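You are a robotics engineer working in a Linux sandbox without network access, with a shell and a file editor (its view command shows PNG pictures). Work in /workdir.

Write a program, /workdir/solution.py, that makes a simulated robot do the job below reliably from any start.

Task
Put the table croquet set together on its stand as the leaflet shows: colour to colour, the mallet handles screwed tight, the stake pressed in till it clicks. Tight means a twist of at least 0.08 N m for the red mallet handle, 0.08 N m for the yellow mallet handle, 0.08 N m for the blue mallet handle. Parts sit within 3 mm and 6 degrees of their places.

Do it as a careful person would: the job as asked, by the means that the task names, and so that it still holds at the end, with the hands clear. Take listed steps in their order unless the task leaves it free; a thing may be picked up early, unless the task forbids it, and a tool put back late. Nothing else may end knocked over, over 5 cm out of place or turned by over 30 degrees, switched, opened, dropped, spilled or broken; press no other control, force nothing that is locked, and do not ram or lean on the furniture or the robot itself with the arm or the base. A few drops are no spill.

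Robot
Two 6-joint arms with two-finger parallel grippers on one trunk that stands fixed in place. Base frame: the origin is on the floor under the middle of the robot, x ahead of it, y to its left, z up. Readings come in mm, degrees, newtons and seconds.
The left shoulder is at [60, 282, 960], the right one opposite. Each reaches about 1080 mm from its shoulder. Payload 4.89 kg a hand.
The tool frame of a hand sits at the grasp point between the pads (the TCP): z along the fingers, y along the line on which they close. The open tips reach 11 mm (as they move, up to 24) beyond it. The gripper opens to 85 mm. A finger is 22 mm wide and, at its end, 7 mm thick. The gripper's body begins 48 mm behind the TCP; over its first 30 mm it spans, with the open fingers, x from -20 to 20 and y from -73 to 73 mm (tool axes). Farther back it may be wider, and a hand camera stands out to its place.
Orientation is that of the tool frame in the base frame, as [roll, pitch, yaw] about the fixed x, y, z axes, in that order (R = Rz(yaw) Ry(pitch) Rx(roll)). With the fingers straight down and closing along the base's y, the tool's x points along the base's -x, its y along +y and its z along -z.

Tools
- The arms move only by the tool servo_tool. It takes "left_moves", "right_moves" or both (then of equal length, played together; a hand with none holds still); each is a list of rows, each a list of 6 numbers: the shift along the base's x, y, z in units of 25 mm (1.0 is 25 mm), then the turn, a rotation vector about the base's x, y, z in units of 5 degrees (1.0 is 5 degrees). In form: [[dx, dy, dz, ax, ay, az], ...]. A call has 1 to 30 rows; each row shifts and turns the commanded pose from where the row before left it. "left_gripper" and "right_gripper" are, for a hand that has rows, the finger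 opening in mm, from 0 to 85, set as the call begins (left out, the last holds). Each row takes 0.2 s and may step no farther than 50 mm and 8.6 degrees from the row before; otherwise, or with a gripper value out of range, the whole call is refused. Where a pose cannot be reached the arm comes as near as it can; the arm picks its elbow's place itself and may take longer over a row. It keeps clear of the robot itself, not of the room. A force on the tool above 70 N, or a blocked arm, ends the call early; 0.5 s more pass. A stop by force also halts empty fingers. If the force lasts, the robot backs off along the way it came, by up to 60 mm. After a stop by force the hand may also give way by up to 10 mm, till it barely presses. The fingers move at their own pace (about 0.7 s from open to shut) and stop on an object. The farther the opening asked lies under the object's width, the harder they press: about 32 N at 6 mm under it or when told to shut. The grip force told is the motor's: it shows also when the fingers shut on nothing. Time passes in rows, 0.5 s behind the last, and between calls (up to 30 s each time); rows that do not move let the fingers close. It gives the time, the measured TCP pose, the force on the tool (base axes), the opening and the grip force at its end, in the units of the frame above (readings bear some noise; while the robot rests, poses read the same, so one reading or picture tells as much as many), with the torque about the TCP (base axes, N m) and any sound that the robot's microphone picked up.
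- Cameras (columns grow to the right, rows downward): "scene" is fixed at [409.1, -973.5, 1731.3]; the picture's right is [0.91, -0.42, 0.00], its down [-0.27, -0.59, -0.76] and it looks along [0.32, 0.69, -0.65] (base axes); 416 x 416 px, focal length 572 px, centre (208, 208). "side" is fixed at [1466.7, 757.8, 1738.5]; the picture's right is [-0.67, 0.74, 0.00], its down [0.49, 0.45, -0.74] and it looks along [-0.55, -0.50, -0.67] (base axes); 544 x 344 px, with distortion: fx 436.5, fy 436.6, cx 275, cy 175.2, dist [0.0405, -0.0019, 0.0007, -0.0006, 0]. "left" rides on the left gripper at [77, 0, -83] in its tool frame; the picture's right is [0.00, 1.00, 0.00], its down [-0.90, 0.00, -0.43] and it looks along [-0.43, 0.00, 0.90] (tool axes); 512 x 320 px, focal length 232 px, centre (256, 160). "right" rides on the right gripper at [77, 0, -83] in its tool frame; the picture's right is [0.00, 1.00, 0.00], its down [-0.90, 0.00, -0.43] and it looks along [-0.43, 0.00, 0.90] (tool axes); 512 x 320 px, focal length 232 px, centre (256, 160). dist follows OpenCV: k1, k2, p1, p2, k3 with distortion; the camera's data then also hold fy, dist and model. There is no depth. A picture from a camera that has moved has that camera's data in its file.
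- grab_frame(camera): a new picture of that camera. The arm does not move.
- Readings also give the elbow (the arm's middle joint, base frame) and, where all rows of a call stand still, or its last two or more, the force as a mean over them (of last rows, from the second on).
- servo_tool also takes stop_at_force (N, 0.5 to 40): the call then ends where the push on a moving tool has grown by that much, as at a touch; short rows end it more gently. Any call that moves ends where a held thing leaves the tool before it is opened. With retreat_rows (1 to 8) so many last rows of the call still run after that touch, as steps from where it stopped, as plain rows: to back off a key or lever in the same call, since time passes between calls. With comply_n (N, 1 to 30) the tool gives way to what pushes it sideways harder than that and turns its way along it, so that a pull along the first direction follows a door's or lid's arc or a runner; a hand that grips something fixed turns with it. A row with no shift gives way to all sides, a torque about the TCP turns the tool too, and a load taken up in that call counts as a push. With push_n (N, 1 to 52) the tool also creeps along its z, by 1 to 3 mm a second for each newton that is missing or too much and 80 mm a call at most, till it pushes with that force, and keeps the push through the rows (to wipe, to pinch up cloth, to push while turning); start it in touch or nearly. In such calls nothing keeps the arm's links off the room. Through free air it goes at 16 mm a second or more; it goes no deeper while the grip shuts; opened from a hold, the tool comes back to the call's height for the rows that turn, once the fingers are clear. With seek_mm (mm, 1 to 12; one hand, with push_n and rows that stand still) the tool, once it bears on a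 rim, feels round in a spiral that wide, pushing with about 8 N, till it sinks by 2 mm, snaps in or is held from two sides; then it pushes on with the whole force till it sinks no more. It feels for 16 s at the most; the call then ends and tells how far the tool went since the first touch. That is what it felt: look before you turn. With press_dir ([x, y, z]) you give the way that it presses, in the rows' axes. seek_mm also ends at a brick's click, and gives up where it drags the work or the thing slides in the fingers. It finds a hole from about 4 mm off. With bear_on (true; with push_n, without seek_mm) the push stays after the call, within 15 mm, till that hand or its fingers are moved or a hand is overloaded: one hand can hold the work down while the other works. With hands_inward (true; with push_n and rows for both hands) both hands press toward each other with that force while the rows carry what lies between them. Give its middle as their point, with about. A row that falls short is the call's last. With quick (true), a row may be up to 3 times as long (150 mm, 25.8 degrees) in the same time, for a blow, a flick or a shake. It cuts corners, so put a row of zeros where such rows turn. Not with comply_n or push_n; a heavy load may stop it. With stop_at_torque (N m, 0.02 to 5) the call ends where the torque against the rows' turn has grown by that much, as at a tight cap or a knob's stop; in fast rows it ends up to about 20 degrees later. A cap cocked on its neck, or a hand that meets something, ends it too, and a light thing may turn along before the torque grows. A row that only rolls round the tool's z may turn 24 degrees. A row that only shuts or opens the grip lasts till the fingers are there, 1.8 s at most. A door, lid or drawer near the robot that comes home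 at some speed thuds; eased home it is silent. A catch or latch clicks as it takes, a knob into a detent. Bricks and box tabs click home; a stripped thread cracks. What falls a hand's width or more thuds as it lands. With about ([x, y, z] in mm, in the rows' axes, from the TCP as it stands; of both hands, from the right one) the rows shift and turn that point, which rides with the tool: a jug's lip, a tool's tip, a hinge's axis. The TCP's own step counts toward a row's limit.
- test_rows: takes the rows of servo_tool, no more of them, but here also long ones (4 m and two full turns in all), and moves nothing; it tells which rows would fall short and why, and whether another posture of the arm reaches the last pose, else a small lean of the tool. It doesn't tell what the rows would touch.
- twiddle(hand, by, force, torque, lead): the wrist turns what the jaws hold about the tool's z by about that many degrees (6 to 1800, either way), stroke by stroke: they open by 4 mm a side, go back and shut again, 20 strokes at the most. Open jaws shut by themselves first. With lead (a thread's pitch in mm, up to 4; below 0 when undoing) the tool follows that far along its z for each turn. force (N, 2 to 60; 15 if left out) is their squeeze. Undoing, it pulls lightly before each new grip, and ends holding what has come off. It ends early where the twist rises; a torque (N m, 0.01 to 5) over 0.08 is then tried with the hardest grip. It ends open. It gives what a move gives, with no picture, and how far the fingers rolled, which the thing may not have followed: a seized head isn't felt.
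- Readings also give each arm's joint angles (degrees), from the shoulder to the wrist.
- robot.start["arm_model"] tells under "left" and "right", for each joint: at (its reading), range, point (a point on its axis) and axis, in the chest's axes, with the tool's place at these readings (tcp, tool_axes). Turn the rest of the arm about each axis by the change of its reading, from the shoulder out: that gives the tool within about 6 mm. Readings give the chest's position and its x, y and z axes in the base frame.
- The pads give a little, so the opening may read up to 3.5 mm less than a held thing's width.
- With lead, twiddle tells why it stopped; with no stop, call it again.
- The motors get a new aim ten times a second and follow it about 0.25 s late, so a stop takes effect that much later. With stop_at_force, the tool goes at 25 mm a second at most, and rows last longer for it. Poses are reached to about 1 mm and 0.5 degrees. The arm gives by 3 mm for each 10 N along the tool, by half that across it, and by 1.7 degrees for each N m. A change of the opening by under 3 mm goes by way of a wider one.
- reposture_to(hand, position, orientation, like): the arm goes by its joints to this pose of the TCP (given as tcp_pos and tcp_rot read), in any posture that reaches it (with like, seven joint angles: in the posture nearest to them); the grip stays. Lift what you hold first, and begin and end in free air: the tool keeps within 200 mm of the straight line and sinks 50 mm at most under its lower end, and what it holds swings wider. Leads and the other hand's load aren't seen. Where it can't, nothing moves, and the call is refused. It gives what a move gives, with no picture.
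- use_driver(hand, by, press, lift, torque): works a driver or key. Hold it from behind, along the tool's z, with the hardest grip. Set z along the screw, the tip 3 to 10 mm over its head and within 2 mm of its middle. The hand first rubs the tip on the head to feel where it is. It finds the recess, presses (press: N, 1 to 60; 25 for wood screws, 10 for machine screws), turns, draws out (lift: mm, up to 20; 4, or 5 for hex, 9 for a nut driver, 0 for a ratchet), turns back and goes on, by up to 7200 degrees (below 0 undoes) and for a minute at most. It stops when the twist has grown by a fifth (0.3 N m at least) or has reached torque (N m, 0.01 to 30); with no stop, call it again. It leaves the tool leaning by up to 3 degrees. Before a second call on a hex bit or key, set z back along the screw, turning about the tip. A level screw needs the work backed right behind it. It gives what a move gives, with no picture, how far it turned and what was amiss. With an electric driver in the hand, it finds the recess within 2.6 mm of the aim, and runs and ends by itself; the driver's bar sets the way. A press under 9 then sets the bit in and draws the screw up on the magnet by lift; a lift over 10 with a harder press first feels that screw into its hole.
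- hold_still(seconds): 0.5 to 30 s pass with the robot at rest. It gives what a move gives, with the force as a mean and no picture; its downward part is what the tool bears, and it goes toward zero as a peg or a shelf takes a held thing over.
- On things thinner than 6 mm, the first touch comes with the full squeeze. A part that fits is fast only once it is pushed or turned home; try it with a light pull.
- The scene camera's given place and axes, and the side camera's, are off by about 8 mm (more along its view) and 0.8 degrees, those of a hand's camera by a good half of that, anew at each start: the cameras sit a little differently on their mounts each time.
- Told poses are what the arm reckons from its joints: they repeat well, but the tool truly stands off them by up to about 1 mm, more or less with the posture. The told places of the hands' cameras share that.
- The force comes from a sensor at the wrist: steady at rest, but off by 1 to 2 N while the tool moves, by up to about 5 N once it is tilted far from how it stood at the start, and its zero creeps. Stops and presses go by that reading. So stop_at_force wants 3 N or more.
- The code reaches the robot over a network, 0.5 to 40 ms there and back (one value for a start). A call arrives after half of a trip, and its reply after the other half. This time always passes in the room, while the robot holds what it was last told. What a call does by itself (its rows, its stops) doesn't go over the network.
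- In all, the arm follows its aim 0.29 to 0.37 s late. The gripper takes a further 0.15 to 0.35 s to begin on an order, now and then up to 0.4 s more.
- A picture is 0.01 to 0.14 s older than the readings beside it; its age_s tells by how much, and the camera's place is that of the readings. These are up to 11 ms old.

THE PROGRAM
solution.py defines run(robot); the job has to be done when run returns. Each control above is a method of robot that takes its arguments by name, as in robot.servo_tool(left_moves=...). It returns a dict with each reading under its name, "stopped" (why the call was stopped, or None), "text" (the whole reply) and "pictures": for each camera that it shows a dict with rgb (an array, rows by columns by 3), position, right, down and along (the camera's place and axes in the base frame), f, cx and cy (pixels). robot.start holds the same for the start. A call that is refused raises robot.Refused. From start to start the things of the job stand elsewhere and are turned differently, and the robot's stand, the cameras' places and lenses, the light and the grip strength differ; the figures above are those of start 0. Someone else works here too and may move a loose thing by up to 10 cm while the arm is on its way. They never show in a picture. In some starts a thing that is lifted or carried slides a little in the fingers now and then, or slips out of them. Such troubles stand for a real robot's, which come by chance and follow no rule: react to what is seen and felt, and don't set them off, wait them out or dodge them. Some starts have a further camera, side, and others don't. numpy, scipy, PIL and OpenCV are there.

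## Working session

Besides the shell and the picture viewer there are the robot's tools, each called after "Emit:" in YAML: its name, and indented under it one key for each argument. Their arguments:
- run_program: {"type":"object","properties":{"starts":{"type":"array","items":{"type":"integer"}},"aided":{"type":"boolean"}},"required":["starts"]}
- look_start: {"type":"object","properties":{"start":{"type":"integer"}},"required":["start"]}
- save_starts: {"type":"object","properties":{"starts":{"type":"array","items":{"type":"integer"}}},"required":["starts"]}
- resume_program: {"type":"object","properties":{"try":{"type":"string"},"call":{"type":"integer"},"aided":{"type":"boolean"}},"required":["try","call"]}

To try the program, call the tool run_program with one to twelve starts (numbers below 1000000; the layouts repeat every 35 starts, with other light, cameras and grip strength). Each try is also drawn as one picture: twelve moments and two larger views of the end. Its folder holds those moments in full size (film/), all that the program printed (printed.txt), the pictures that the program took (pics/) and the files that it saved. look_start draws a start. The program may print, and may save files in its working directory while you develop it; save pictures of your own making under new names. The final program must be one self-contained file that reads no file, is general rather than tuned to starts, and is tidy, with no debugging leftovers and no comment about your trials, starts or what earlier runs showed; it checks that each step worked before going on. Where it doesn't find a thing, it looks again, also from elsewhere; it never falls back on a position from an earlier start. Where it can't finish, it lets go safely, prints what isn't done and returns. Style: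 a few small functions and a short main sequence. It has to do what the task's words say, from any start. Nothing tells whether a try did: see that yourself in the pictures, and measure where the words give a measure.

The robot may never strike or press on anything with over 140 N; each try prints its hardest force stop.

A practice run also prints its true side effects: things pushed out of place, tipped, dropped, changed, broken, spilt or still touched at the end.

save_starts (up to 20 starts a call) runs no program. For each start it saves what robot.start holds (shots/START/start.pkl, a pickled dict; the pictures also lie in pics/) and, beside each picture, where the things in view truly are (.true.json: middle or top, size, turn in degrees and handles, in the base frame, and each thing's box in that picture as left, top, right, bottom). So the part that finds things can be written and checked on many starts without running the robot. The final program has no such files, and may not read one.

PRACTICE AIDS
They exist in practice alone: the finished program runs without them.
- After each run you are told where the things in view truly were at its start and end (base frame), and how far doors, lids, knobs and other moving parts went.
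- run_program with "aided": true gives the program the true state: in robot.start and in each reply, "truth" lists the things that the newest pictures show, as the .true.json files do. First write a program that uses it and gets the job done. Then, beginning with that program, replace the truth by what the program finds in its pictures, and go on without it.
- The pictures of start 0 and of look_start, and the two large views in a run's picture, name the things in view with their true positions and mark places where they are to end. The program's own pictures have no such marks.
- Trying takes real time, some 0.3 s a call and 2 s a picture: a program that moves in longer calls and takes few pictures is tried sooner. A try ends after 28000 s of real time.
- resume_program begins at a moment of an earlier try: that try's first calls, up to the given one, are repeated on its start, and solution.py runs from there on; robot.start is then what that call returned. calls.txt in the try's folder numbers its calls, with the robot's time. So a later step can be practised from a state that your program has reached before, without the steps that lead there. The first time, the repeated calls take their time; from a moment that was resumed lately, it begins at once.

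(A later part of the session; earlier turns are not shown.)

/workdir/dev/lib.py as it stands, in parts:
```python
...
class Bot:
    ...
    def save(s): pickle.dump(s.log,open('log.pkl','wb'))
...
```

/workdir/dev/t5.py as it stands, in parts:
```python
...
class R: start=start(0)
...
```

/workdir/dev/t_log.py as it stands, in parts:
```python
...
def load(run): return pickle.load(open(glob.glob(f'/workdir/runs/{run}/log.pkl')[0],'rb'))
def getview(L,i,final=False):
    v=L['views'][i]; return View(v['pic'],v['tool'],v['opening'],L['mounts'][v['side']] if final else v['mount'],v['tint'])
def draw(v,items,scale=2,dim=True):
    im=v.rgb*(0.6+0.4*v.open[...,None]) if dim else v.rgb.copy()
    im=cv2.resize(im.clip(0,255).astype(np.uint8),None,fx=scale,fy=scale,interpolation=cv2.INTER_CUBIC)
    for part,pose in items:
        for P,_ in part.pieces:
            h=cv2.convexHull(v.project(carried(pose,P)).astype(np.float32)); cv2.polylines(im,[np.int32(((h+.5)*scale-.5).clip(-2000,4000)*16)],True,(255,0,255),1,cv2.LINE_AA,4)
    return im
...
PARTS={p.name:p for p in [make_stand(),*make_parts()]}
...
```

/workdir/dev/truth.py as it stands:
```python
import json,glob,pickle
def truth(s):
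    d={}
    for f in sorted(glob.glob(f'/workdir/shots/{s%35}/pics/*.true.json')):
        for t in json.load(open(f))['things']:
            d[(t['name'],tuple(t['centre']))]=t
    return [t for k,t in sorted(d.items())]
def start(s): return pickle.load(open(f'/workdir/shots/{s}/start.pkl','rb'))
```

```bash
cd /workdir/dev; cat src/e_job.py
```

```text
# ------------------------------------------------------------------ taking and placing

LIFT, BACK = 45, 70
PLAY = {"hoop": 18, "stand": 12}    # how much wider than a part the fingers let go, where that is not 8
SINK = {"head": (1.5, 7, 8), "ball": (1, 4, 5), "handle": (-2, 2.5, 4), "hoop": (2, 11, 8), "stake": (-4, 9, 20)}
# over a part's seat: the height to lower it to, the height from which it is in, and the force to stop at


def fallen(bench, part):
    return not upright(part.pose) and not bench.holder()


def best_tool(bench, arm, part, pose, hold, opening, ignore=()):
    """The cheapest way to have a hold on a part at a pose, as cost and twin."""
    tools = pose @ part.twins @ hold
    stages = np.stack([tools, tools @ shift(z=-BACK / 2), tools @ shift(z=-BACK), shift(z=LIFT) @ tools], 1)
    if bench.holder() not in (None, arm, *ignore):      # out of the other hand, it is not lifted
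        stages[:, 3] = tools
    strain = arm.strain(stages.reshape(-1, 4, 4)).reshape(-1, 4).max(1)
    cost = 8 * strain + angle(tools[:, :3, 2], -UP) / 7 + angle(-tools[:, :3, 0], arm.wrist(tools)[3]) / 40
    cost += 25 * sum(norm(tools[:, :3, 3] - place, axis=1) < 11 for place in bench.misses)
    cost[strain >= 1] = np.inf
    floor = TABLE + 20 if part is bench.stand else part.points(pose)[:, 2].min()
    usable = np.isfinite(cost)
    if usable.any():
        gap = bench.clearance(arm, stages[usable].reshape(-1, 4, 4), opening, [part, *ignore], np.clip(floor, TABLE, TABLE + 20), False)
        gap = gap.reshape(-1, 4).min(1)
        cost[usable] += np.where(gap > 0, 1.5 * (10 - gap).clip(0), np.inf)
    return cost.min(), part.twins[cost.argmin()]


def placing(bench, arm, part, goal, hold, width):
    """The cheapest way to put a part at a goal with a hold, as cost and twin. What stands on the stand goes along with it."""
    riders = [other for other in bench.parts if other.mounted and part is bench.stand]
    return best_tool(bench, arm, part, goal, hold, width + PLAY.get(part.kind, 8), [bench.other(arm), *riders])


def choices(bench, part, goal):
    """The ways to take a part next, as (cost, arm, hold, width): best such as lead to its goal, else catches."""
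    giver = bench.holder()
    arms = [arm for arm in bench.arms if arm is not giver]
    ways = [(cost + placing(bench, arm, part, goal, hold, width)[0], arm, hold, width)
            for arm in arms for hold, width, cost in part.grips if not fallen(bench, part)]
    ways = [way for way in ways if np.isfinite(way[0])]
    if not (giver and ways):
        ways += [(cost + 100, arm, hold, width) for arm in arms for hold, width, cost in part.catches]
    return sorted(ways, key=lambda way: way[0])


def plan(bench, part, ways):
    """The arm, the hold, the width and the finger opening with which a part is best taken, or None."""
    best = np.inf, None
    for (cost, arm, hold, width), play in itertools.product(ways, (8,) if fallen(bench, part) else (18, 8)):
        cost += (18 - play) / 2 + norm(part.centre() - arm.base) / 50
        if cost < best[0]:
            taking, twin = best_tool(bench, arm, part, part.pose, hold, width + play)
            best = min(best, (cost + taking, (arm, twin @ hold, width, width + play)), key=lambda option: option[0])
    return best[1]


def hold_out(bench, giver, ways):
    """Hold a part out, leaning toward the other hand, so that this can take it in one of some ways."""
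    part, hold = giver.load
    taker = bench.other(giver)
    points = bench.random.uniform((650, -250, 880, 10, -45, 0), (780, 250, 1080, 80, 15, 360), (3000, 6))
    tools = fold(points * (1, 1, 1, -giver.sign, 1, 1))
    holds = np.array([twin @ way[2] for way in ways[:12] for twin in part.twins[::1 + len(part.twins) // 12]])
    takes = (tools[:, None] @ inv(hold) @ holds).reshape(-1, 4, 4)
    hard = taker.strain(takes) + angle(takes[:, :3, 2], np.array([0.3, -0.6 * taker.sign, -0.74])) / 60
    cost = 2 * giver.strain(tools) + hard.reshape(len(tools), -1).min(1) + (points[:, 2] + abs(points[:, 1])) / 500
    best = np.argsort(cost)[:300]
    clear = np.minimum(bench.clearance(giver, tools[best], giver.opening) - 30, 1 - giver.strain(tools[best])) > 0
    for tool in tools[best[clear][:20]]:
        part.pose = tool @ inv(hold)
        if plan(bench, part, ways[:12]):
            bench.travel(giver, tool)
            part.pose = giver.pose @ inv(hold)
            return
    raise Trouble("it cannot be handed over")


def approach(bench, part, goal):
    """Bring a suitable hand in front of a part, and see that the part lies as was thought. Gives the plan."""
    giver = bench.holder()
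    if fallen(bench, part):
        locate(bench, part)
    for attempt in range(6):
        ways = choices(bench, part, goal)
        if giver and (attempt == 0 or not plan(bench, part, ways)):
            hold_out(bench, giver, ways)
        chosen = plan(bench, part, ways)
        if chosen:
            arm, hold, _, opening = chosen
            bench.travel(arm, part.pose @ hold @ shift(z=-BACK), opening)
            study(bench, arm.view(), part)
            if max(map(norm, step(arm.pose @ shift(z=BACK), part.pose @ hold))) < 9 + 3 * attempt:
                return chosen
        elif not giver:
            if attempt > 1:
                break
            locate(bench, part)
    raise Trouble("no way was found to take it")


def study(bench, view, part):
    """Take from a close picture how a part lies. A head that shows no hole has it on another face."""
    giver = bench.holder()
    if giver or fallen(bench, part):
        part.pose = fit([view], part, part.pose, shift(*part.centre()), (2, 2, 2 if giver else 0.5, 0.4, 0.4, 0.4), (7, 4, 2))[0]
    else:
        see(bench, view, part)
    sight = view.camera[:3, 3] - part.centre()
    if part.kind == "head" and part.pose[:3, 2] @ sight > 0.6 * norm(sight) and not shows_hole(view, part.pose):
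        part.pose = part.pose @ turn(x=next(bench.rolls))
    if giver:
        giver.load = part, inv(part.pose) @ giver.pose


def grasp(bench, part, goal):
    """Close the fingers on a part. Gives the arm, its hold, and the weight that it felt with the hand empty."""
    for _ in range(2):
        arm, hold, width, opening = approach(bench, part, goal)
        tool = part.pose @ hold
        arm.line(tool @ shift(z=-40))
        tare = arm.weight
        beyond = 5 * (part.kind == "hoop" and fallen(bench, part))      # for wire that lies flat, the tips go down till they touch
        arm.line(tool @ shift(z=beyond), stop_at_force=6)
        if norm(step(arm.pose, tool)[0]) < (12 if fallen(bench, part) else 4):
            arm.grip(0)
            if max(width - 5, 1) < arm.opening < width + 3:
                arm.width = width
                return arm, inv(part.pose) @ arm.pose, tare
        bench.misses.append(tool[:3, 3])
        withdraw(arm, opening)
    raise Trouble("the fingers did not close on it")


def withdraw(arm, opening):
    """Let go and draw the hand straight back."""
    arm.load = None
    arm.grip(opening)
    arm.settle(arm.pose @ shift(z=-BACK), within=5)


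def take(bench, part):
    """Take a part out of the other hand, or lift it from where it lies, making sure that nothing comes along."""
    giver = bench.holder()
    arm, hold, tare = grasp(bench, part, bench.seat(part))
    arm.load, tool = (part, hold), arm.pose
    if giver:
        withdraw(giver, giver.width + 18)
        return bench.park(giver)
    arm.line(shift(z=28) @ tool, pace=10)
    if arm.weight - tare > 2.7:
        arm.line(tool, pace=5, stop_at_force=8)
        withdraw(arm, arm.width + 8)
        raise Trouble("it is stuck")
    arm.line(shift(z=LIFT) @ tool)


def pick(bench, part):
    """Get a part into a hand that can put it in its seat. Gives the arm."""
    for _ in range(4):
        arm = bench.holder()
        if arm and arm.load[1][2, 2] < -0.4:
            cost, twin = placing(bench, arm, part, bench.seat(part), arm.load[1], arm.width)
            if np.isfinite(cost):
                arm.load = part, twin @ arm.load[1]
                return arm
        take(bench, part)
    raise Trouble("its place cannot be reached")


def sound(bench, arm):
    """Feel how far a hoop has slid down in the fingers, by setting its legs on the stand beside their holes."""
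    part, hold = arm.load
    tool = bench.seat(part) @ shift(y=-10) @ hold
    arm.line(shift(z=LIFT) @ tool)
    arm.line(shift(z=-10) @ tool, pace=3, stop_at_force=4)
    arm.load = part, shift(z=arm.pose[2, 3] - tool[2, 3]) @ hold
    arm.line(shift(z=LIFT) @ arm.pose)


def line_up(bench, arm, part):
    """Bring a held part over its seat, looking at both. Gives the tool's pose at the seat."""
    sounded = False
    for attempt in range(7):
        hold = arm.load[1]
        above = shift(z=LIFT) @ bench.seat(part) @ hold
        off = max(map(norm, step(arm.pose, above)))
        if attempt and off < 3:
            return shift(z=-LIFT) @ above
        if off > 25:
            bench.travel(arm, above)
        else:
            arm.line(above)
        view = arm.view()
        see_load(arm, view)
        see(bench, view, bench.stand)
        if part.kind == "hoop" and abs(arm.load[1][0, 3] - hold[0, 3]) > 2.2 and not sounded:   # a picture does not tell down from along
            sound(bench, arm)
            sounded = True
    raise Trouble("it could not be lined up with its place")


def place(bench, arm, part):
    """Lower a held part into its seat and let go. Where it stands on the rim, try a little to each side."""
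    height, entered, force = SINK[part.kind]
    for aside in ((0, 0), (1.8, 0), (-1.8, 0), (0, 1.8), (0, -1.8)):
        tool = line_up(bench, arm, part)
        tool[:3, 3] += bench.stand.pose[:3, :2] @ aside
        arm.settle(shift(z=22) @ tool)
        part.clicked = "snap" in arm.line(shift(z=height) @ tool, pace=4, stop_at_force=force)["text"]
        if arm.pose[2, 3] - tool[2, 3] < entered:
            part.pose, part.mounted = bench.seat(part), True
            return withdraw(arm, arm.width + PLAY.get(part.kind, 8))
        arm.line(shift(z=22) @ tool)
    raise Trouble("it did not go in")


def put_down(bench, arm):
    """Lower what a hand holds onto a free spot of the table, and let go."""
    part, hold = arm.load
    depth = max(24, part.points(inv(hold))[:, 2].max())
    spots = table_grid(5).reshape(-1, 3)
    tools = np.tile(DOWN, (len(spots), 1, 1))
    tools[:, :3, 3] = spots + (depth + 60) * UP
    merit = bench.room.ravel().clip(max=110) * ~over(bench.stand.pose, spots, 70) - abs(spots[:, 1]) / 20 - 100 * arm.strain(tools)
    bench.travel(arm, tools[merit.argmax()])
    arm.line(shift(z=-68) @ arm.pose, stop_at_force=4)
    withdraw(arm, arm.width + 18)
    part.pose = None


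# ------------------------------------------------------------------ the stand

def overreach(bench, part, stands):
    """For poses of the stand, how hard it is to get at a part's seat: 0 is easy, 1 or more can hardly be done."""
    def easiest(arms, grips):
        twins = spins(min(len(part.twins), 8))
        holds = np.array([twin @ hold for hold, _, cost in grips if cost <= 2 for twin in twins])
        if part.kind in ("hoop", "stake"):      # the camera and the wrist have to stay away from the handles
            holds = holds[carried(holds, np.array([[82, 0, -93.0], [0, 0, -150]]))[..., 1].max(1) < 60]
        tools = (stands[:, None] @ part.seat @ holds @ shift(z=-BACK)).reshape(-1, 4, 4)
        return np.min([(arm.strain(tools) + angle(tools[:, :3, 2], -UP) / 60).reshape(len(stands), -1) for arm in arms], (0, 2))

    hard = easiest([bench.nearest_arm(part.centre())], part.grips)
    return np.maximum(hard, easiest(bench.arms, part.touches)) if part.touches else hard


def best_slide(bench, parts):
    """Poses along a free way over the table that brings some parts' seats into easier reach; none if there is no such way."""
    moves = np.array(list(itertools.product(range(-180, 41, 15), range(-180, 181, 15), range(-63, 64, 9))), float)
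    ways = np.array([[shift(*move[:2] * share) @ bench.stand.pose @ turn(z=move[2] * share) for share in (0.25, 0.5, 0.75, 1)]
                     for move in moves])
    rim = np.array([(u, v, 0) for u in np.linspace(-135, 135, 19) for v in np.linspace(-77, 77, 11)])
    free = (sample(bench.room, (carried(ways, rim)[..., 1::-1] - WORK_AREA[0, ::-1]) / 5) > 7).all((1, 2))
    ends = np.array([bench.stand.pose, *ways[free, -1]])
    hard = {part: overreach(bench, part, ends).clip(0.4) for part in bench.known() if not part.mounted}
    cost = 200 * np.max([hard[part] for part in parts if part in hard], 0) + 60 * np.max(list(hard.values()), 0)
    best = np.argmin(cost + np.r_[-15, abs(moves[free]) @ (0.1, 0.1, 0.25)])
    return ways[free][best - 1] if best else []


def bring_stand_near(bench, part):
    """Slide the stand over the table while seats are beyond reach; for the last time before the handles go in."""
    for _ in range(3):
        parts = [other for other in bench.known() if not other.mounted and part.kind in (other.kind, "handle")]
        if max(overreach(bench, other, bench.stand.pose[None])[0] for other in parts) < 0.8:
            return
        survey(bench, [part])
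        way = best_slide(bench, parts)
        if not len(way):
            return
        arm, hold, _ = grasp(bench, bench.stand, way[-1])
        for pose in way:
            if arm.line(pose @ hold, pace=6, stop_at_force=25)["stopped"]:
                break
        bench.set_stand(arm.pose @ inv(hold))
        withdraw(arm, arm.width + PLAY["stand"])
        see(bench, arm.view(), bench.stand)


# ------------------------------------------------------------------ finishing

def confirm(bench, part):
    """Make sure that a part is in its seat, from where the hand is if that is near. Gives its pose in the seat's frame."""
    point = part.centre(bench.seat(part))
    near = [arm for arm in bench.arms if norm(arm.pose[:3, 3] - point) < 130]
    return check(bench, near[0].view() if near else bench.look(bench.nearest_arm(point), point, 200), part)


def hover(bench, part):
    """Bring a hand over a part on the stand, to work on it. Gives the arm and its pose in the seat's frame."""
    options = []
    for arm, (hold, opening, cost) in itertools.product(bench.arms, part.touches):
        effort, twin = best_tool(bench, arm, part, bench.seat(part), hold, opening)
        options.append((effort + cost + 5 * (norm(arm.pose[:3, 3] - part.centre()) > 250), arm, twin @ hold, opening))
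    cost, arm, hold, opening = min(options, key=lambda option: option[0])
    if not np.isfinite(cost):
        raise Trouble("no hand can get at it")
    bench.travel(arm, bench.seat(part) @ hold @ shift(z=-BACK), opening)
    return arm, hold


def screw_tight(bench, part):
    """Turn a handle home till the twist has risen well over what is asked."""
    arm, hold = hover(bench, part)
    height = check(bench, arm.view(), part)[2, 3]
    arm.line(shift(z=height) @ bench.seat(part) @ hold, stop_at_force=6)
    for _ in range(4):
        stopped = arm.call("twiddle", hand=arm.side, by=720, force=20, lead=3, torque=0.13)["stopped"] or ""
        if stopped:
            break
    withdraw(arm, 34)
    twist = re.search(r"([\d.]+) N m", stopped)
    tight = float(twist[1]) >= 0.1 if twist else "torque asked" in stopped
    if check(bench, arm.view(), part)[2, 3] > -4.5 or not tight:
        raise Trouble(f"it is not screwed home ({stopped})")


def straighten(bench, part):
    """Nudge the top of a leaning hoop just past upright, where it stays."""
    arm, hold = hover(bench, part)
    push, before = 12.8, 0
    for _ in range(7):
        lean = np.degrees(check(bench, arm.view(), part)[1, 2])
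        if abs(lean) < 3:
            return
        push += 0.9 * np.sign(lean * before)
        seat, before = bench.seat(part), lean
        arm.line(seat @ hold, stop_at_force=4)
        arm.line(seat @ shift(y=-push * np.sign(lean)) @ hold, pace=2)
        arm.line(seat @ hold, pace=3)
        arm.line(seat @ hold @ shift(z=-BACK))
    raise Trouble("it still leans")


def press_home(bench, part):
    """Press on the stake's top with closed fingers, unless it has clicked already."""
    if not part.clicked:
        arm, hold = hover(bench, part)
        check(bench, arm.view(), part)
        seat = bench.seat(part)
        part.clicked = "snap" in arm.line(shift(z=-12) @ seat @ hold, pace=4, stop_at_force=25)["text"]
        arm.line(seat @ hold @ shift(z=-BACK))
    if confirm(bench, part)[2, 3] > 2 and not part.clicked:
        raise Trouble("it did not click")


FINISH = {"head": confirm, "ball": confirm, "handle": screw_tight, "hoop": straighten, "stake": press_home}


# ------------------------------------------------------------------ the job

PATIENCE = 6    # failures after which a part is given up


def install(bench, part):
    """Bring one part from wherever it is to its finished state."""
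    if part.pose is None:
        survey(bench, [part] if bench.room is not None else bench.parts)
    if not part.mounted:
        if part.kind in ("head", "ball", "handle") and not bench.holder():
            bring_stand_near(bench, part)
        place(bench, pick(bench, part), part)
    FINISH[part.kind](bench, part)
    part.done = True


def recover(bench, part):
    """After a failure, take a fresh look. A part that is still held gets one more try before it is put down."""
    arm = bench.holder()
    if arm and part.failures % 2:
        return see(bench, bench.look(arm, bench.stand.centre(), 330), bench.stand)
    if arm:
        put_down(bench, arm)
    survey(bench, [part])


def attempt(step, name, *arguments):
    """Do a step and tell whether it worked."""
    try:
        step(*arguments)
    except Trouble as trouble:
        print(f"{name}: {trouble}")
        return False
    return True


def next_part(bench):
    """The first part of the leaflet that is still to do and not given up. A handle needs its head."""
    places = [tuple(part.seat[:2, 3]) for part in bench.parts]
    return next((part for part, spot in zip(bench.parts, places) if not part.done and part.failures < PATIENCE
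                 and (part.kind != "handle" or bench.parts[places.index(spot)].done)), None)


def inspect(bench):
    """Look at the stand from two sides, and put each part that seems amiss back on the list."""
    middle = bench.stand.pose[:3, 3] + 60 * UP
    views = [bench.look(bench.nearest_arm(middle), middle, 300, yaw) for yaw in (-75, 75)]
    see(bench, views[0], bench.stand)
    for part in bench.parts:
        if part.done and part.kind != "head":       # a handle that stands right tells of its head
            pose, score = in_seat(bench, views, part)
            part.done = score > SURE and angle(pose[:3, 2], UP) < 3.5


def assemble(bench):
    while part := bench.holder().load[0] if bench.holder() else next_part(bench):
        if not attempt(install, part.name, bench, part):
            part.failures += 1
            attempt(recover, part.name, bench, part)
        if part.failures >= PATIENCE and bench.holder():
            withdraw(bench.holder(), 85)


def run(robot):
    bench = Bench(robot)
    assemble(bench)
    for _ in range(3):
        if any(part.done for part in bench.parts) and attempt(inspect, "inspection", bench) and not next_part(bench):
            break
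        assemble(bench)
    for arm in bench.arms:
        attempt(bench.park, f"{arm.side} arm", arm)
    missing = [part.name for part in bench.parts if not part.done]
    print("Not done: " + ", ".join(missing) if missing else "The set is together.")
```

```bash
cd /workdir/dev; cat tail_log.py tail_job.py f.sh t_log.py t5.py v1.py q3.py build.py sub.py
```

```text
# ---- DEV logging
import pickle as _pk, time as _time, traceback as _tb
np.set_printoptions(suppress=True, precision=1, linewidth=220)
_LOG = dict(views=[], notes=[]); _F = open('dev.log', 'w', buffering=1); _T0 = _time.time()
def note(*a): print(*a, file=_F)
class Spy:
    def __init__(s, robot): s.robot, s.start, s.Refused, s.n, s.truth = robot, robot.start, robot.Refused, 0, robot.start.get('truth')
    def __getattr__(s, name):
        def call(**kw):
            s.n += 1
            try: r = getattr(s.robot, name)(**kw)
            except s.robot.Refused as e: note('   REFUSED', name, e); raise
            h = kw.get('hand') or kw.get('camera') or ('left' if 'left_moves' in kw else 'right')
            if name == 'grab_frame':
                s.truth = r.get('truth'); note(f'   #{s.n} pic {len(_LOG["views"])} {h}')
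            else:
                opt = {k: (len(v) if 'moves' in k else round(v, 2) if isinstance(v, float) else v) for k, v in kw.items() if k != 'hand'}
                extra = [l[:200] for l in r['text'].split('\n') if l and not l.startswith(('t:', 'left_', 'right_', 'chest', 'left joints', 'right joints'))]
                note(f'   #{s.n} t{r["t"]:.0f}', '' if name == 'servo_tool' else name, *[f'{k}={v}'.replace('left_', 'L').replace('right_', 'R') for k, v in opt.items()], '->', r[h + '_tcp_pos'], [round(x) for x in r[h + '_tcp_rot']], 'F', r[h + '_force'], 'o', r[h + '_opening'], *extra)
            return r
        return call
_view = Arm.view
def _logged_view(self):
    v = _view(self)
    pic = self.readings['pictures'][self.side]
    v.index = len(_LOG['views'])
    _LOG['views'].append(dict(pic={k: pic[k] for k in ('rgb', 'position', 'right', 'down', 'along', 'f', 'cx', 'cy')}, tool=self.pose, opening=self.opening, mount=self.mount, tint=self.tint, side=self.side,
                              truth=self.robot.truth, load=self.load and (self.load[0].name, self.load[1]), poses={p.name: p.pose for p in [_B[0].stand, *_B[0].parts]}))
    return v
Arm.view = _logged_view
_B = []
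_init = Bench.__init__
def _bench_init(self, robot): _init(self, robot); _B.append(self)
Bench.__init__ = _bench_init
def logged(main):
    def run(robot):
        try: main(Spy(robot))
        except _Abort: pass
        except Exception: note(_tb.format_exc()); print(_tb.format_exc()[-600:])
        finally:
            note('real time', round(_time.time() - _T0), 'cpu', round(_time.process_time()))
            _LOG['mounts'] = {a.side: a.mount for a in _B[0].arms}
            _pk.dump(_LOG, open('log.pkl', 'wb'))
    return run
def _tname(part): return {'ball': part.name.replace('ball', 'croquet ball'), 'hoop': 'wire hoop', 'stake': 'striped stake', 'stand': 'croquet stand'}.get(part.kind, part.name)
def _err(part, pose=None):
    pose = part.pose if pose is None else pose
    if pose is None: return 'NONE'
    T = _B[0].left.robot.truth; c = part.centre(pose) + (0, 0, 8 * (part.kind == 'stand')); C = [t for t in T or [] if t['name'] == _tname(part)]
    tilt = round(float(angle(pose[:3, 2], UP)), 1)
    if not C: return f'at {c} tilt {tilt}'
    t = min(C, key=lambda t: norm(c - t['centre'])); yaw = (np.degrees(np.arctan2(pose[1, 0], pose[0, 0])) - t['yaw'] + 90) % 180 - 90
    return f'at {c.round()} err {c - t["centre"]}' + (f' tilt {tilt}/{t["tilt"]}' if part.kind not in ('ball', 'stand') else '') + (f' dyaw {yaw:.1f}' if part.kind in ('head', 'hoop', 'stand') else '')
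_scores = []
_likeliest = likeliest
def likeliest(views, part, poses, *m):
    r = _likeliest(views, part, poses, *m); _scores.append(round(float(r[1]), 2)); return r
def _wrap(name, after):
    f = globals()[name]
    def g(*a, **k):
        n = len(_scores); t = _time.process_time()
        try: r = f(*a, **k)
        except Trouble as e: note(name, 'TROUBLE', e, _scores[n:][-8:]); raise
        s = after(r, _scores[n:], *a)
        if s: note(name, s, f'[{_time.process_time() - t:.1f}s]' if _time.process_time() - t > 2 else '')
        return r
    globals()[name] = g
_wrap('see', lambda r, s, b, v, p: f'{p.name} {s} {_err(p)}')
_wrap('see_load', lambda r, s, a, v: f'{s} {_err(a.load[0])} hold {a.load[1][:3, 3]}')
_wrap('search', lambda r, s, b, v, p: f'{p.name} {s} ' + ('' if r[0] is None else str(p.centre(r[0]).round()) + ' tilt %.0f' % angle(r[0][:3, 2], UP)))
_wrap('calibrate', lambda r, s, b, a, f: f'{a.side} {a.mount[:3, 3]} {step(np.eye(4), a.mount)[1].round(2).tolist()}')
_wrap('plan', lambda r, s, b, p, g: f'{p.name} {r[0].side} hold {r[1][:3, 3]} z {r[1][:3, 2].round(2).tolist()} w {r[2]} o {r[3]}' if r else f'{p.name} NO PLAN of {len(g)}')
_wrap('leg_tip', lambda r, s, v, p: f'{r}')
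_wrap('hold_out', lambda r, s, b, g, w: f'{g.side} {g.pose[:3, 3]} z {g.pose[:3, 2].round(2).tolist()}')
_wrap('study', lambda r, s, b, v, p: (b.holder() or fallen(b, p)) and f'{p.name} {_err(p)}')
_wrap('locate', lambda r, s, b, p: f'{p.name} {_err(p)}')
_wrap('grasp', lambda r, s, b, p, g: f'{p.name} tare {r[2]:.1f} o {r[0].opening}')
_wrap('put_down', lambda r, s, b, a: f'{a.side}')
_wrap('best_slide', lambda r, s, b, p: f'{len(r) and step(b.stand.pose, r[-1])}')
_wrap('in_seat', lambda r, s, b, v, p: (r[1] > 0.2 or p.mounted) and f'{p.name} {s} {(inv(b.seat(p)) @ r[0])[:3, 3]} lean {np.degrees((inv(b.seat(p)) @ r[0])[1, 2]):.1f} {_err(p, r[0])}')
class _Abort(Exception): pass
_fails = []
_MAXFAIL = 5
def _count(name):
    f = globals()[name]
    def g(bench, part):
        note('=====', name, getattr(part, 'name', ''), 'real', round(_time.time() - _T0))
        try: f(bench, part)
        except Trouble as e:
            note('FAILED', e); _fails.append(e)
            if len(_fails) >= _MAXFAIL: print('ABORT', e); raise _Abort()
            raise
    globals()[name] = g
_count('install'); _count('survey'); _count('recover')
run = logged(run)
_wrap('sound', lambda r, s, b, a: f'hold {a.load[1][:3, 3]}')
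#!/bin/bash
# f.sh run range [quiet]
sed -n "$2p" /workdir/runs/$1/dev.log | sed 's/np.float64//g; s/array//g; s/mallet //; s/  */ /g; s/\[ /[/g; s/, /,/g; s/stop_at_force/sf/; s/moves=//; s/gripper=/g/' | awk -v q="$3" 'q==""||$0!~/^ #/||$0~/pic|stop|heard|twiddle/' | cut -c1-${W:-170}; echo
import sys,time,pickle,glob
import numpy as np
np.set_printoptions(suppress=True,precision=1,linewidth=200,legacy='1.25')
exec(''.join(open(f).read() for f in sorted(glob.glob('/workdir/dev/src/*.py'))))
from mont import mont
def load(run): return pickle.load(open(glob.glob(f'/workdir/runs/{run}/log.pkl')[0],'rb'))
def getview(L,i,final=False):
    v=L['views'][i]; return View(v['pic'],v['tool'],v['opening'],L['mounts'][v['side']] if final else v['mount'],v['tint'])
def draw(v,items,scale=2,dim=True):
    im=v.rgb*(0.6+0.4*v.open[...,None]) if dim else v.rgb.copy()
    im=cv2.resize(im.clip(0,255).astype(np.uint8),None,fx=scale,fy=scale,interpolation=cv2.INTER_CUBIC)
    for part,pose in items:
        for P,_ in part.pieces:
            h=cv2.convexHull(v.project(carried(pose,P)).astype(np.float32)); cv2.polylines(im,[np.int32(((h+.5)*scale-.5).clip(-2000,4000)*16)],True,(255,0,255),1,cv2.LINE_AA,4)
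    return im
def paints(v):
    P=v.paint; im=np.zeros(v.rgb.shape)
    for k,c in dict(table=(0,70,0),wood=(60,30,0),pale=(200,140,100),red=(255,0,0),yellow=(255,255,0),blue=(0,60,255),white=(255,255,255)).items():
        m=P[k][...,None]; im=im*(1-m)+m*c
    return im.astype(np.uint8)
def alltruth(L,idx=None):
    d={}
    for i,v in enumerate(L['views']):
        if idx is None or i in idx:
            for t in v['truth'] or []: d[(t['name'],tuple(t['centre']))]=t
    return list(d.values())
def tname(part): return {'ball':part.name.replace('ball','croquet ball'),'hoop':'wire hoop','stake':'striped stake','stand':'croquet stand'}.get(part.kind,part.name)
def terr(part,pose,T):
    c=part.centre(pose)+(0,0,8*(part.kind=='stand')); C=[t for t in T if t['name']==tname(part)]
    if not C: return None,None
    t=min(C,key=lambda t:norm(c-t['centre'])); return c-t['centre'],t
PARTS={p.name:p for p in [make_stand(),*make_parts()]}
def crop(v,items,point,r=70,scale=3,h=None):
    c=v.project(np.array([point],float))[0]; h=h or r; x,y=int(np.clip(c[0],r,512-r)),int(np.clip(c[1],h,320-h))
    return draw(v,items,scale,False)[scale*(y-h):scale*(y+h),scale*(x-r):scale*(x+r)]
from t_log import *
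from truth import start
class R: start=start(0)
def bench_at(L,i):
    b=Bench(R); Rr=L['views'][i]
    for p in [b.stand,*b.parts]: p.pose=Rr['poses'][p.name]
    return b
def true_bench(L,i):
    """bench with the stand fitted and only really mounted parts known"""
    b=bench_at(L,i); T=L['views'][i]['truth']; st=[t for t in T if t['name']=='croquet stand']
    if not st or b.stand.pose is None: return None
    S=shift(*st[0]['centre'][:2],740)@turn(z=st[0]['yaw']); b.stand.pose=S
    for p in b.parts:
        e,t=terr(p,S@p.seat,T); p.mounted=e is not None and norm(e[:2])<4.5 and abs(e[2])<(11 if p.kind=='handle' else 3); p.t=t
        p.pose=S@p.seat@shift(z=-e[2]*(p.kind=='handle')) if p.mounted else None; p.e=e
    return b
if __name__=='__main__':
    L=load(sys.argv[1]); res={}; ss=[]
    for i,Rr in enumerate(L['views']):
        if Rr['tool'][2,3]>1075 or Rr['load']: continue
        b=true_bench(L,i)
        if b is None: continue
        v=getview(L,i)
        near=[p for p in b.parts if norm((b.seat(p)[:3,3]-v.tool[:3,3])[:2])<30]
        if not near: continue
        pose,sc=refine([v.without(b.known())],b.stand,b.stand.pose); ss.append(round(sc,2)); b.set_stand(pose)
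        for p in b.parts:
            if norm((b.seat(p)[:3,3]-v.tool[:3,3])[:2])>100: continue
            pose,sc=in_seat(b,[v],p); loc=inv(b.seat(p))@pose
            x='%.2f'%sc
            if p.mounted and p.kind=='hoop': x+='(%.1f/%d)'%(np.degrees(loc[1,2]),p.t['tilt'])
            if p.mounted and p.kind=='handle': x+='(z%.0f/%.0f)'%(loc[2,3],-p.e[2])
            if p.mounted and p in near or not p.mounted: res.setdefault((p.kind,p.mounted),[]).append(x)
    print('stand',ss)
    for k,x in sorted(res.items()): print(k,' '.join(x if k[1] else sorted(x)[-8:]))
from t_log import *
from PIL import Image
L=load(sys.argv[1]); ims=[]
for i in map(int,sys.argv[2:]):
    v=getview(L,i); R=L['views'][i]
    items=[(PARTS[n],p) for n,p in R['poses'].items() if p is not None]
    im=draw(v,items if 0 else [],1,False); cv2.putText(im,str(i),(5,20),0,0.7,(255,255,255),2); ims.append(im)
while len(ims)%3: ims.append(0*ims[0])
Image.fromarray(np.vstack([np.hstack(ims[k:k+3]) for k in range(0,len(ims),3)])).save('/tmp/a.png')
from t5 import *
from PIL import Image
L=load(sys.argv[1]); pt=np.array(eval(sys.argv[2]),float); ims=[]
for i in map(int,sys.argv[3:]):
    v=getview(L,i); a=crop(v,[],pt,45,4); v2=copy.copy(v); v2.rgb=paints(v).astype(np.float32)
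    for k,c in (('red band',(255,0,0)),('blue band',(0,60,255))): m=v.paint[k][...,None]; v2.rgb=v2.rgb*(1-m)+m*c
    ims.append(np.vstack([a,crop(v2,[],pt,45,4)]))
Image.fromarray(np.hstack(ims)).save('/tmp/a.png')
import sys,glob
src=''.join(open(f).read() for f in sorted(glob.glob('/workdir/dev/src/*.py')))
for t in sys.argv[1:]: src+='\n\n'+open('/workdir/dev/'+t).read()
compile(src,'solution.py','exec')
open('/workdir/solution.py','w').write(src); print(src.count('\n'),'lines')
def sub(f,a,b):
    p='/workdir/dev/src/'+f; s=open(p).read(); assert s.count(a)==1,(f,a,s.count(a)); open(p,'w').write(s.replace(a,b))
def block(f,start,end,new):
    p='/workdir/dev/src/'+f; s=open(p).read(); i=s.index(start); j=s.index(end,i+1) if end else len(s); open(p,'w').write(s[:i]+new+s[j:])
```

```bash
cd /workdir/dev; W=200 ./f.sh 030_start226 1,200 q | head -70
```

```text
===== install red head real 1
===== survey real 1
 #3 pic 0 left
 #5 pic 1 left
 #7 pic 2 left
 #10 pic 3 right
 #12 pic 4 right
 #14 pic 5 right
search stand [0.7,0.72,0.69,0.18,0.08,0.17] [834. 46. 750.] tilt 0 
search stand [0.14,0.14,0.09,0.09,0.09,0.12] [828. 82. 750.] tilt 0 
 #16 pic 6 left
 #18 pic 7 left
search stand [0.7,0.72,0.69,0.18,0.08,0.17] [834. 46. 750.] tilt 0 
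search stand [0.62,0.65,0.35,0.2,0.2,0.11] [834. 40. 750.] tilt 0 
search stand [0.71,0.7,0.71,0.28,0.23,0.21] [837. 35. 750.] tilt 0 
search stand [0.48,0.27,0.12,0.17,0.16,0.08] [830. 56. 750.] tilt 0 
search stand [0.27,0.41,0.43,0.2,0.15,0.22] [837. 49. 750.] tilt 0 
calibrate left [6.4 -2.6 13. ] [-0.48,-0.16,0.15] [3.4s]
 #21 pic 8 right
 #23 pic 9 right
search stand [0.14,0.14,0.09,0.09,0.09,0.12] [828. 82. 750.] tilt 0 
search stand [0.65,0.37,0.22,0.64,0.36,0.64] [838. 56. 750.] tilt 0 
search stand [0.04,0.05,0.04,0.06,0.04,0.08] [859. 15. 750.] tilt 0 
search stand [0.5,0.33,0.21,0.06,0.06,0.05] [836. 51. 750.] tilt 0 
search stand [0.59,0.22,0.26,0.09,0.11,0.09] [834. 51. 750.] tilt 0 
calibrate TROUBLE the pictures of the stand disagree [0.06,0.05,0.59,0.22,0.26,0.09,0.11,0.09]
FAILED the pictures of the stand disagree
FAILED the pictures of the stand disagree
===== recover red head real 95
===== survey real 95
 #26 pic 10 left
 #28 pic 11 left
 #30 pic 12 left
 #32 pic 13 right
 #34 pic 14 right
 #36 pic 15 right
search stand [0.78,0.78,0.78,0.12,0.16,0.17] [836. 51. 750.] tilt 0 
search stand [0.13,0.13,0.08,0.09,0.08,0.08] [828. 82. 750.] tilt 0 
 #38 pic 16 right
 #40 pic 17 right
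search stand [0.13,0.13,0.08,0.09,0.08,0.08] [828. 82. 750.] tilt 0 
search stand [0.61,0.38,0.39,0.61,0.22,0.27] [838. 56. 750.] tilt 0 
search stand [0.05,0.04,0.06,0.06,0.08,0.06] [858. 15. 750.] tilt 0 
search stand [0.53,0.29,0.26,0.06,0.04,0.06] [836. 50. 750.] tilt 0 
search stand [0.59,0.28,0.13,0.1,0.2,0.08] [834. 51. 750.] tilt 0 
calibrate TROUBLE the pictures of the stand disagree [0.04,0.06,0.59,0.28,0.13,0.1,0.2,0.08]
FAILED the pictures of the stand disagree
FAILED the pictures of the stand disagree
===== install red head real 155
===== survey real 155
 #43 pic 18 left
 #45 pic 19 left
 #47 pic 20 left
 #49 pic 21 right
 #51 pic 22 right
 #53 pic 23 right
search stand [0.83,0.83,0.83,0.19,0.09,0.28] [836. 51. 750.] tilt 0 
search stand [0.13,0.13,0.08,0.1,0.12,0.08] [828. 81. 750.] tilt 0 
 #55 pic 24 right
 #57 pic 25 right
search stand [0.13,0.13,0.08,0.1,0.12,0.08] [828. 81. 750.] tilt 0 
search stand [0.62,0.34,0.25,0.63,0.2,0.32] [838. 55. 750.] tilt 0 
search stand [0.06,0.05,0.07,0.08,0.09,0.03] [857. 34. 750.] tilt 0 
search stand [0.52,0.31,0.22,0.12,0.05,0.07] [835. 50. 750.] tilt 0 
search stand [0.59,0.25,0.2,0.12,0.12,0.1] [834. 51. 750.] tilt 0 
calibrate TROUBLE the pictures of the stand disagree [0.05,0.07,0.59,0.25,0.2,0.12,0.12,0.1]
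FAILED the pictures of the stand disagree
real time 212 cpu 17
```

```bash
cd /workdir/dev; for s in 220 228; do echo == $s; W=160 ./f.sh 030_start$s 1,3000 q | grep -n -E "see stand|TROUBLE|FAILED|=====" | cut -c1-130 | awk '{print}' | grep -E -B2 -A1 "TROUBLE" ; done
```

```text
== 220
181:see stand [0.76] at [779. 98. 758.] err [-0.5 -0.3 0.2] dyaw -0.7 
183:===== install blue handle real 814
191:see TROUBLE the stand is not where it was [0.34]
192:FAILED the stand is not where it was
--
195:see stand [0.71] at [779. 97. 758.] err [0.3 -0.8 0.2] dyaw -0.5 
196:===== install blue handle real 849
200:see TROUBLE the stand is not where it was [0.31]
201:FAILED the stand is not where it was
--
294:see stand [0.78] at [778. 97. 758.] err [-0.6 -1. 0. ] dyaw -0.3 
296:===== install hoop 4 real 1304
305:see TROUBLE the stand is not where it was [0.25]
306:FAILED the stand is not where it was
--
309:see stand [0.8] at [780. 98. 758.] err [0.9 -0.3 0. ] dyaw -0.3 
310:===== install hoop 4 real 1330
315:see TROUBLE the stand is not where it was [0.3]
316:FAILED the stand is not where it was
--
320:===== survey real 1351
337:===== install hoop 4 real 1383
377:grasp TROUBLE no way was found to take it [0.96,0.96,0.98,0.96,0.97,0.97,0.97,0.97]
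378:FAILED no way was found to take it
== 228
108:see stand [0.88] at [749. 127. 758.] err [-0.2 -0.4 0. ] dyaw 0.2 
110:===== install red handle real 375
118:see TROUBLE the stand is not where it was [0.19]
119:FAILED the stand is not where it was
--
122:see stand [0.8] at [749. 126. 758.] err [-0.2 -1.2 0. ] dyaw 0.4 
123:===== install red handle real 410
127:see TROUBLE the stand is not where it was [0.04]
128:FAILED the stand is not where it was
129:===== recover red handle real 414
131:put_down TROUBLE it slipped out of the fingers []
132:FAILED it slipped out of the fingers
133:===== install red handle real 420
137:see TROUBLE the handle is not where it was [0.0,0.45,0.33,0.35,0.27,0.32,0.36]
138:study TROUBLE the handle is not where it was [0.0,0.45,0.33,0.35,0.27,0.32,0.36]
139:grasp TROUBLE the handle is not where it was [0.0,0.45,0.33,0.35,0.27,0.32,0.36]
140:FAILED the handle is not where it was
--
142:===== survey real 426
162:===== install red handle real 460
182:grasp TROUBLE the fingers did not close on it []
183:FAILED the fingers did not close on it
```

```bash
cd /workdir/dev; W=160 ./f.sh 030_start220 1,3000 q | sed -n '183,201p;296,316p' | grep pic;  W=160 ./f.sh 030_start228 1,3000 q | sed -n '110,128p'; python3 v1.py 030_start226 3 4 5 8 9 0
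```

```text
 #203 pic 48 right
 #211 pic 49 right
 #213 pic 50 right
 #215 pic 51 right
 #333 pic 76 right
 #340 pic 77 right
 #342 pic 78 right
 #344 pic 79 right
===== install red handle real 375
plan red handle right hold [-5. 0. 186.7] z [0.5,0.0,-0.87] w 16 o 34 
 #111 pic 28 right
see red handle [0.81] at [902. -223. 849.] err [1.1 -1.3 0. ] tilt 0.1/0 
grasp red handle tare 0.7 o 16.0 
 #119 pic 29 right
see_load [0.81] at [791. 218. 929.] err [0.4 -1. -1. ] tilt 0.5/0 hold [2. -4.3 186.5] 
search stand [] 
see TROUBLE the stand is not where it was [0.19]
FAILED the stand is not where it was
===== recover red handle real 406
 #121 pic 30 right
see stand [0.8] at [749. 126. 758.] err [-0.2 -1.2 0. ] dyaw 0.4 
===== install red handle real 410
 #123 pic 31 right
see_load [0.81] at [792. 217. 929.] err [0.8 -0.9 -0.6] tilt 0.5/1 hold [2.1 -4.5 186.4] 
search stand [] 
see TROUBLE the stand is not where it was [0.04]
FAILED the stand is not where it was
```

View /tmp/a.png

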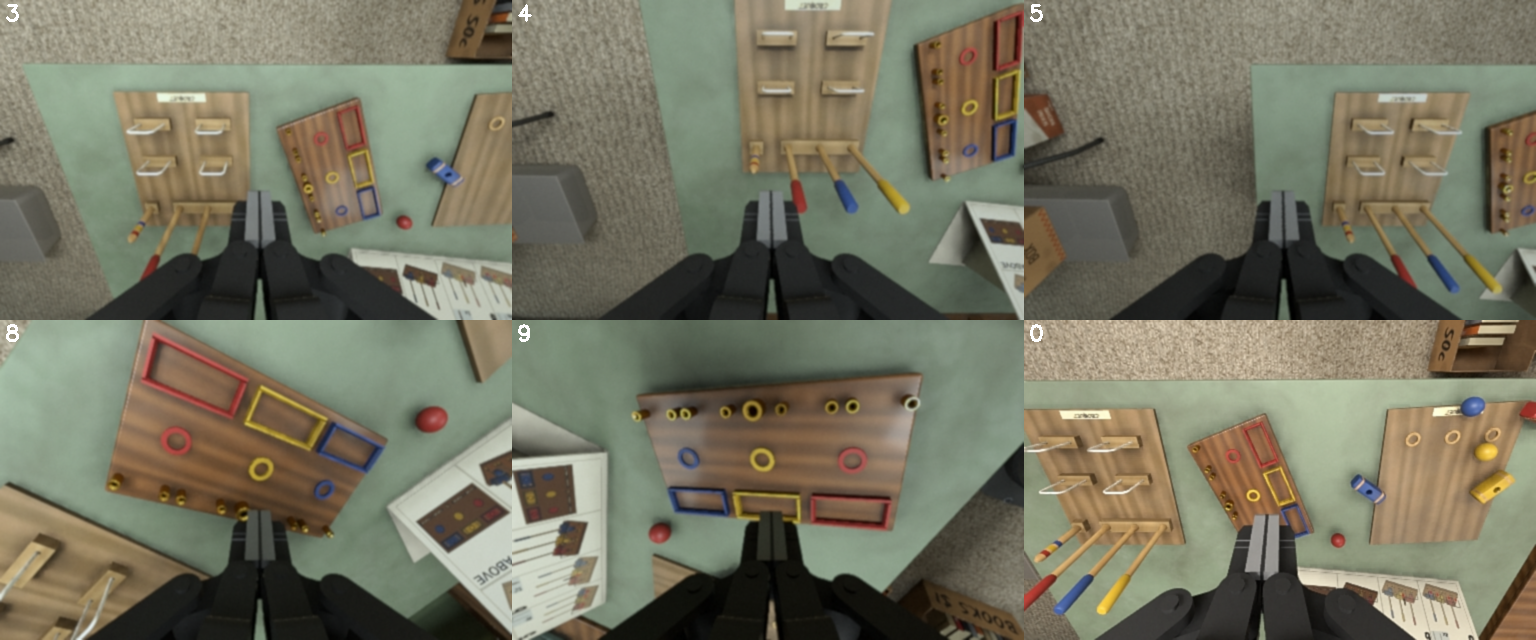

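```bash
cd /workdir/dev; cat > pv.py <<'E'
from t5 import *
from PIL import Image
ims=[]
for a in sys.argv[1:]:
    r,i=a.split(':'); L=load(r); i=int(i); v=getview(L,i); R=L['views'][i]
    print(a,'tint',v.tint.round(3))
    P=v.paint; im=np.zeros(v.rgb.shape)
    for k,c in dict(table=(0,70,0),wood=(100,50,0),pale=(200,140,100),red=(255,0,0),yellow=(255,255,0),blue=(0,60,255),white=(255,255,255)).items():
        m=P[k][...,None]; im=im*(1-m)+m*c
    items=[(PARTS[n],p) for n,p in R['poses'].items() if p is not None and n=='stand']
    ims.append(np.vstack([draw(v,items,1,True),(im*(0.4+0.6*v.open[...,None])).astype(np.uint8)]))
Image.fromarray(np.hstack(ims)).save('/tmp/a.png')
E
python3 pv.py 030_start226:3 030_start220:48 030_start228:29
```

```text
030_start226:3 tint [-0.1 -0. ]
030_start220:48 tint [-0.1 -0. ]
030_start228:29 tint [0. 0.]
```

View /tmp/a.png

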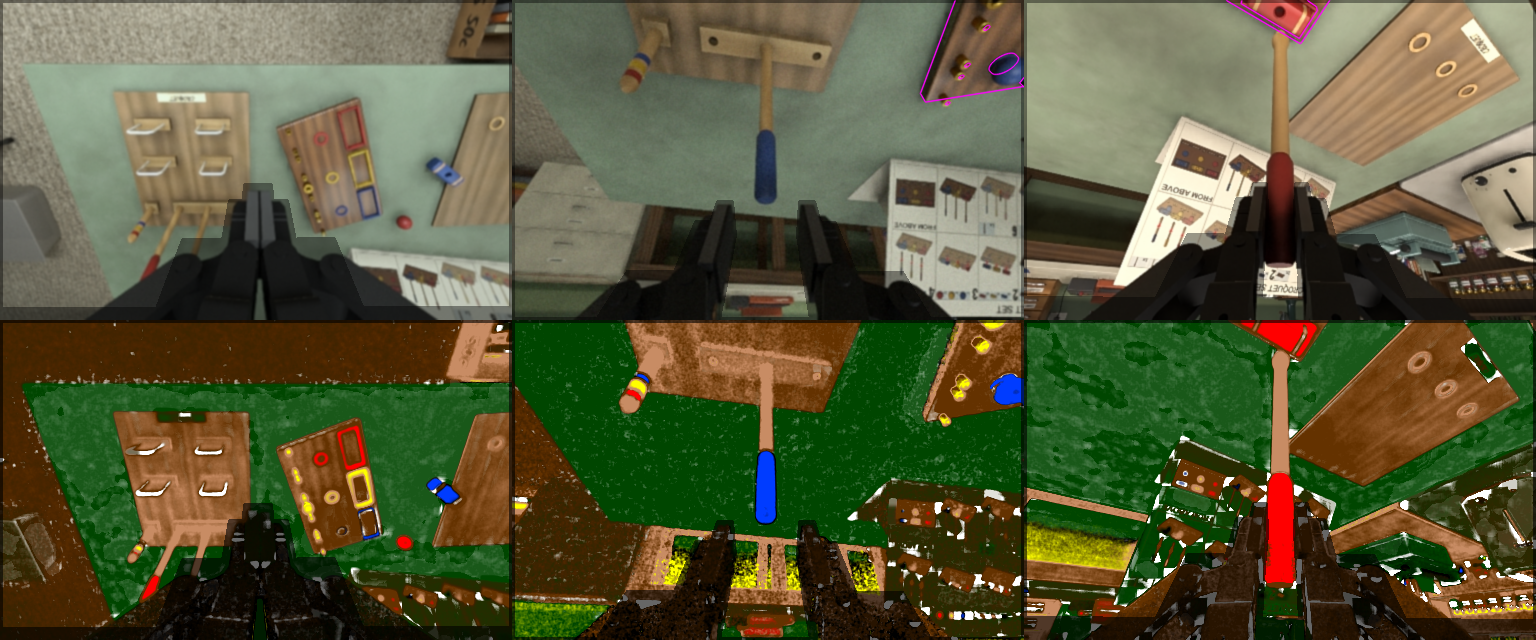

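```bash
cd /workdir/dev; python3 pv.py 030_start220:49 030_start220:77 030_start220:79;  W=160 ./f.sh 030_start220 1,3000 q | sed -n '183,201p;296,316p' 
```

```text
030_start220:49 tint [-0.1 -0. ]
030_start220:77 tint [-0.1 -0. ]
030_start220:79 tint [-0.1 -0. ]
===== install blue handle real 814
plan blue handle right hold [-4.8 -1.3 186.7] z [0.48,0.13,-0.87] w 16 o 34 
 #203 pic 48 right
see blue handle [0.82] at [912. -148. 849.] err [0.9 -0.5 0. ] tilt 0.3/0 
grasp blue handle tare -1.0 o 16.0 
 #211 pic 49 right
see_load [0.72] at [834. 182. 928.] err [1. -0.2 -0.9] tilt 0.3/0 hold [-5.2 -1.4 187.5] 
search stand [] 
see TROUBLE the stand is not where it was [0.34]
FAILED the stand is not where it was
===== recover blue handle real 842
 #213 pic 50 right
see stand [0.71] at [779. 97. 758.] err [0.3 -0.8 0.2] dyaw -0.5 
===== install blue handle real 849
 #215 pic 51 right
see_load [0.72] at [834. 182. 929.] err [1.5 0.5 -1. ] tilt 0.2/0 hold [-6. -1.6 187.9] 
search stand [] 
see TROUBLE the stand is not where it was [0.31]
FAILED the stand is not where it was
===== install hoop 4 real 1304
plan hoop 4 right hold [5. -0. 75.2] z [-0.5,0.0,-0.87] w 3 o 21 
 #333 pic 76 right
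see hoop 4 [0.73] at [732. -250. 782.] err [-2.2 -0.6 0. ] tilt 0.1/2 dyaw -1.1 
grasp hoop 4 tare -1.7 o 3.5 
 #340 pic 77 right
leg_tip ((-0.25),(1.875),0) 
see_load [] at [897. 97. 839.] err [-0.7 0.6 -0.4] tilt 0.5/1 dyaw 0.2 hold [-5.1 -1.6 76. ] 
search stand [] 
see TROUBLE the stand is not where it was [0.25]
FAILED the stand is not where it was
===== recover hoop 4 real 1324
 #342 pic 78 right
see stand [0.8] at [780. 98. 758.] err [0.9 -0.3 0. ] dyaw -0.3 
===== install hoop 4 real 1330
 #344 pic 79 right
leg_tip ((0.5),(-1.25),0) 
see_load [] at [901. 94. 839.] err [-0.2 0.2 -0.3] tilt 0.2/1 dyaw 0.7 hold [-5.6 -0.3 76. ] 
search stand [] 
see TROUBLE the stand is not where it was [0.3]
FAILED the stand is not where it was
```

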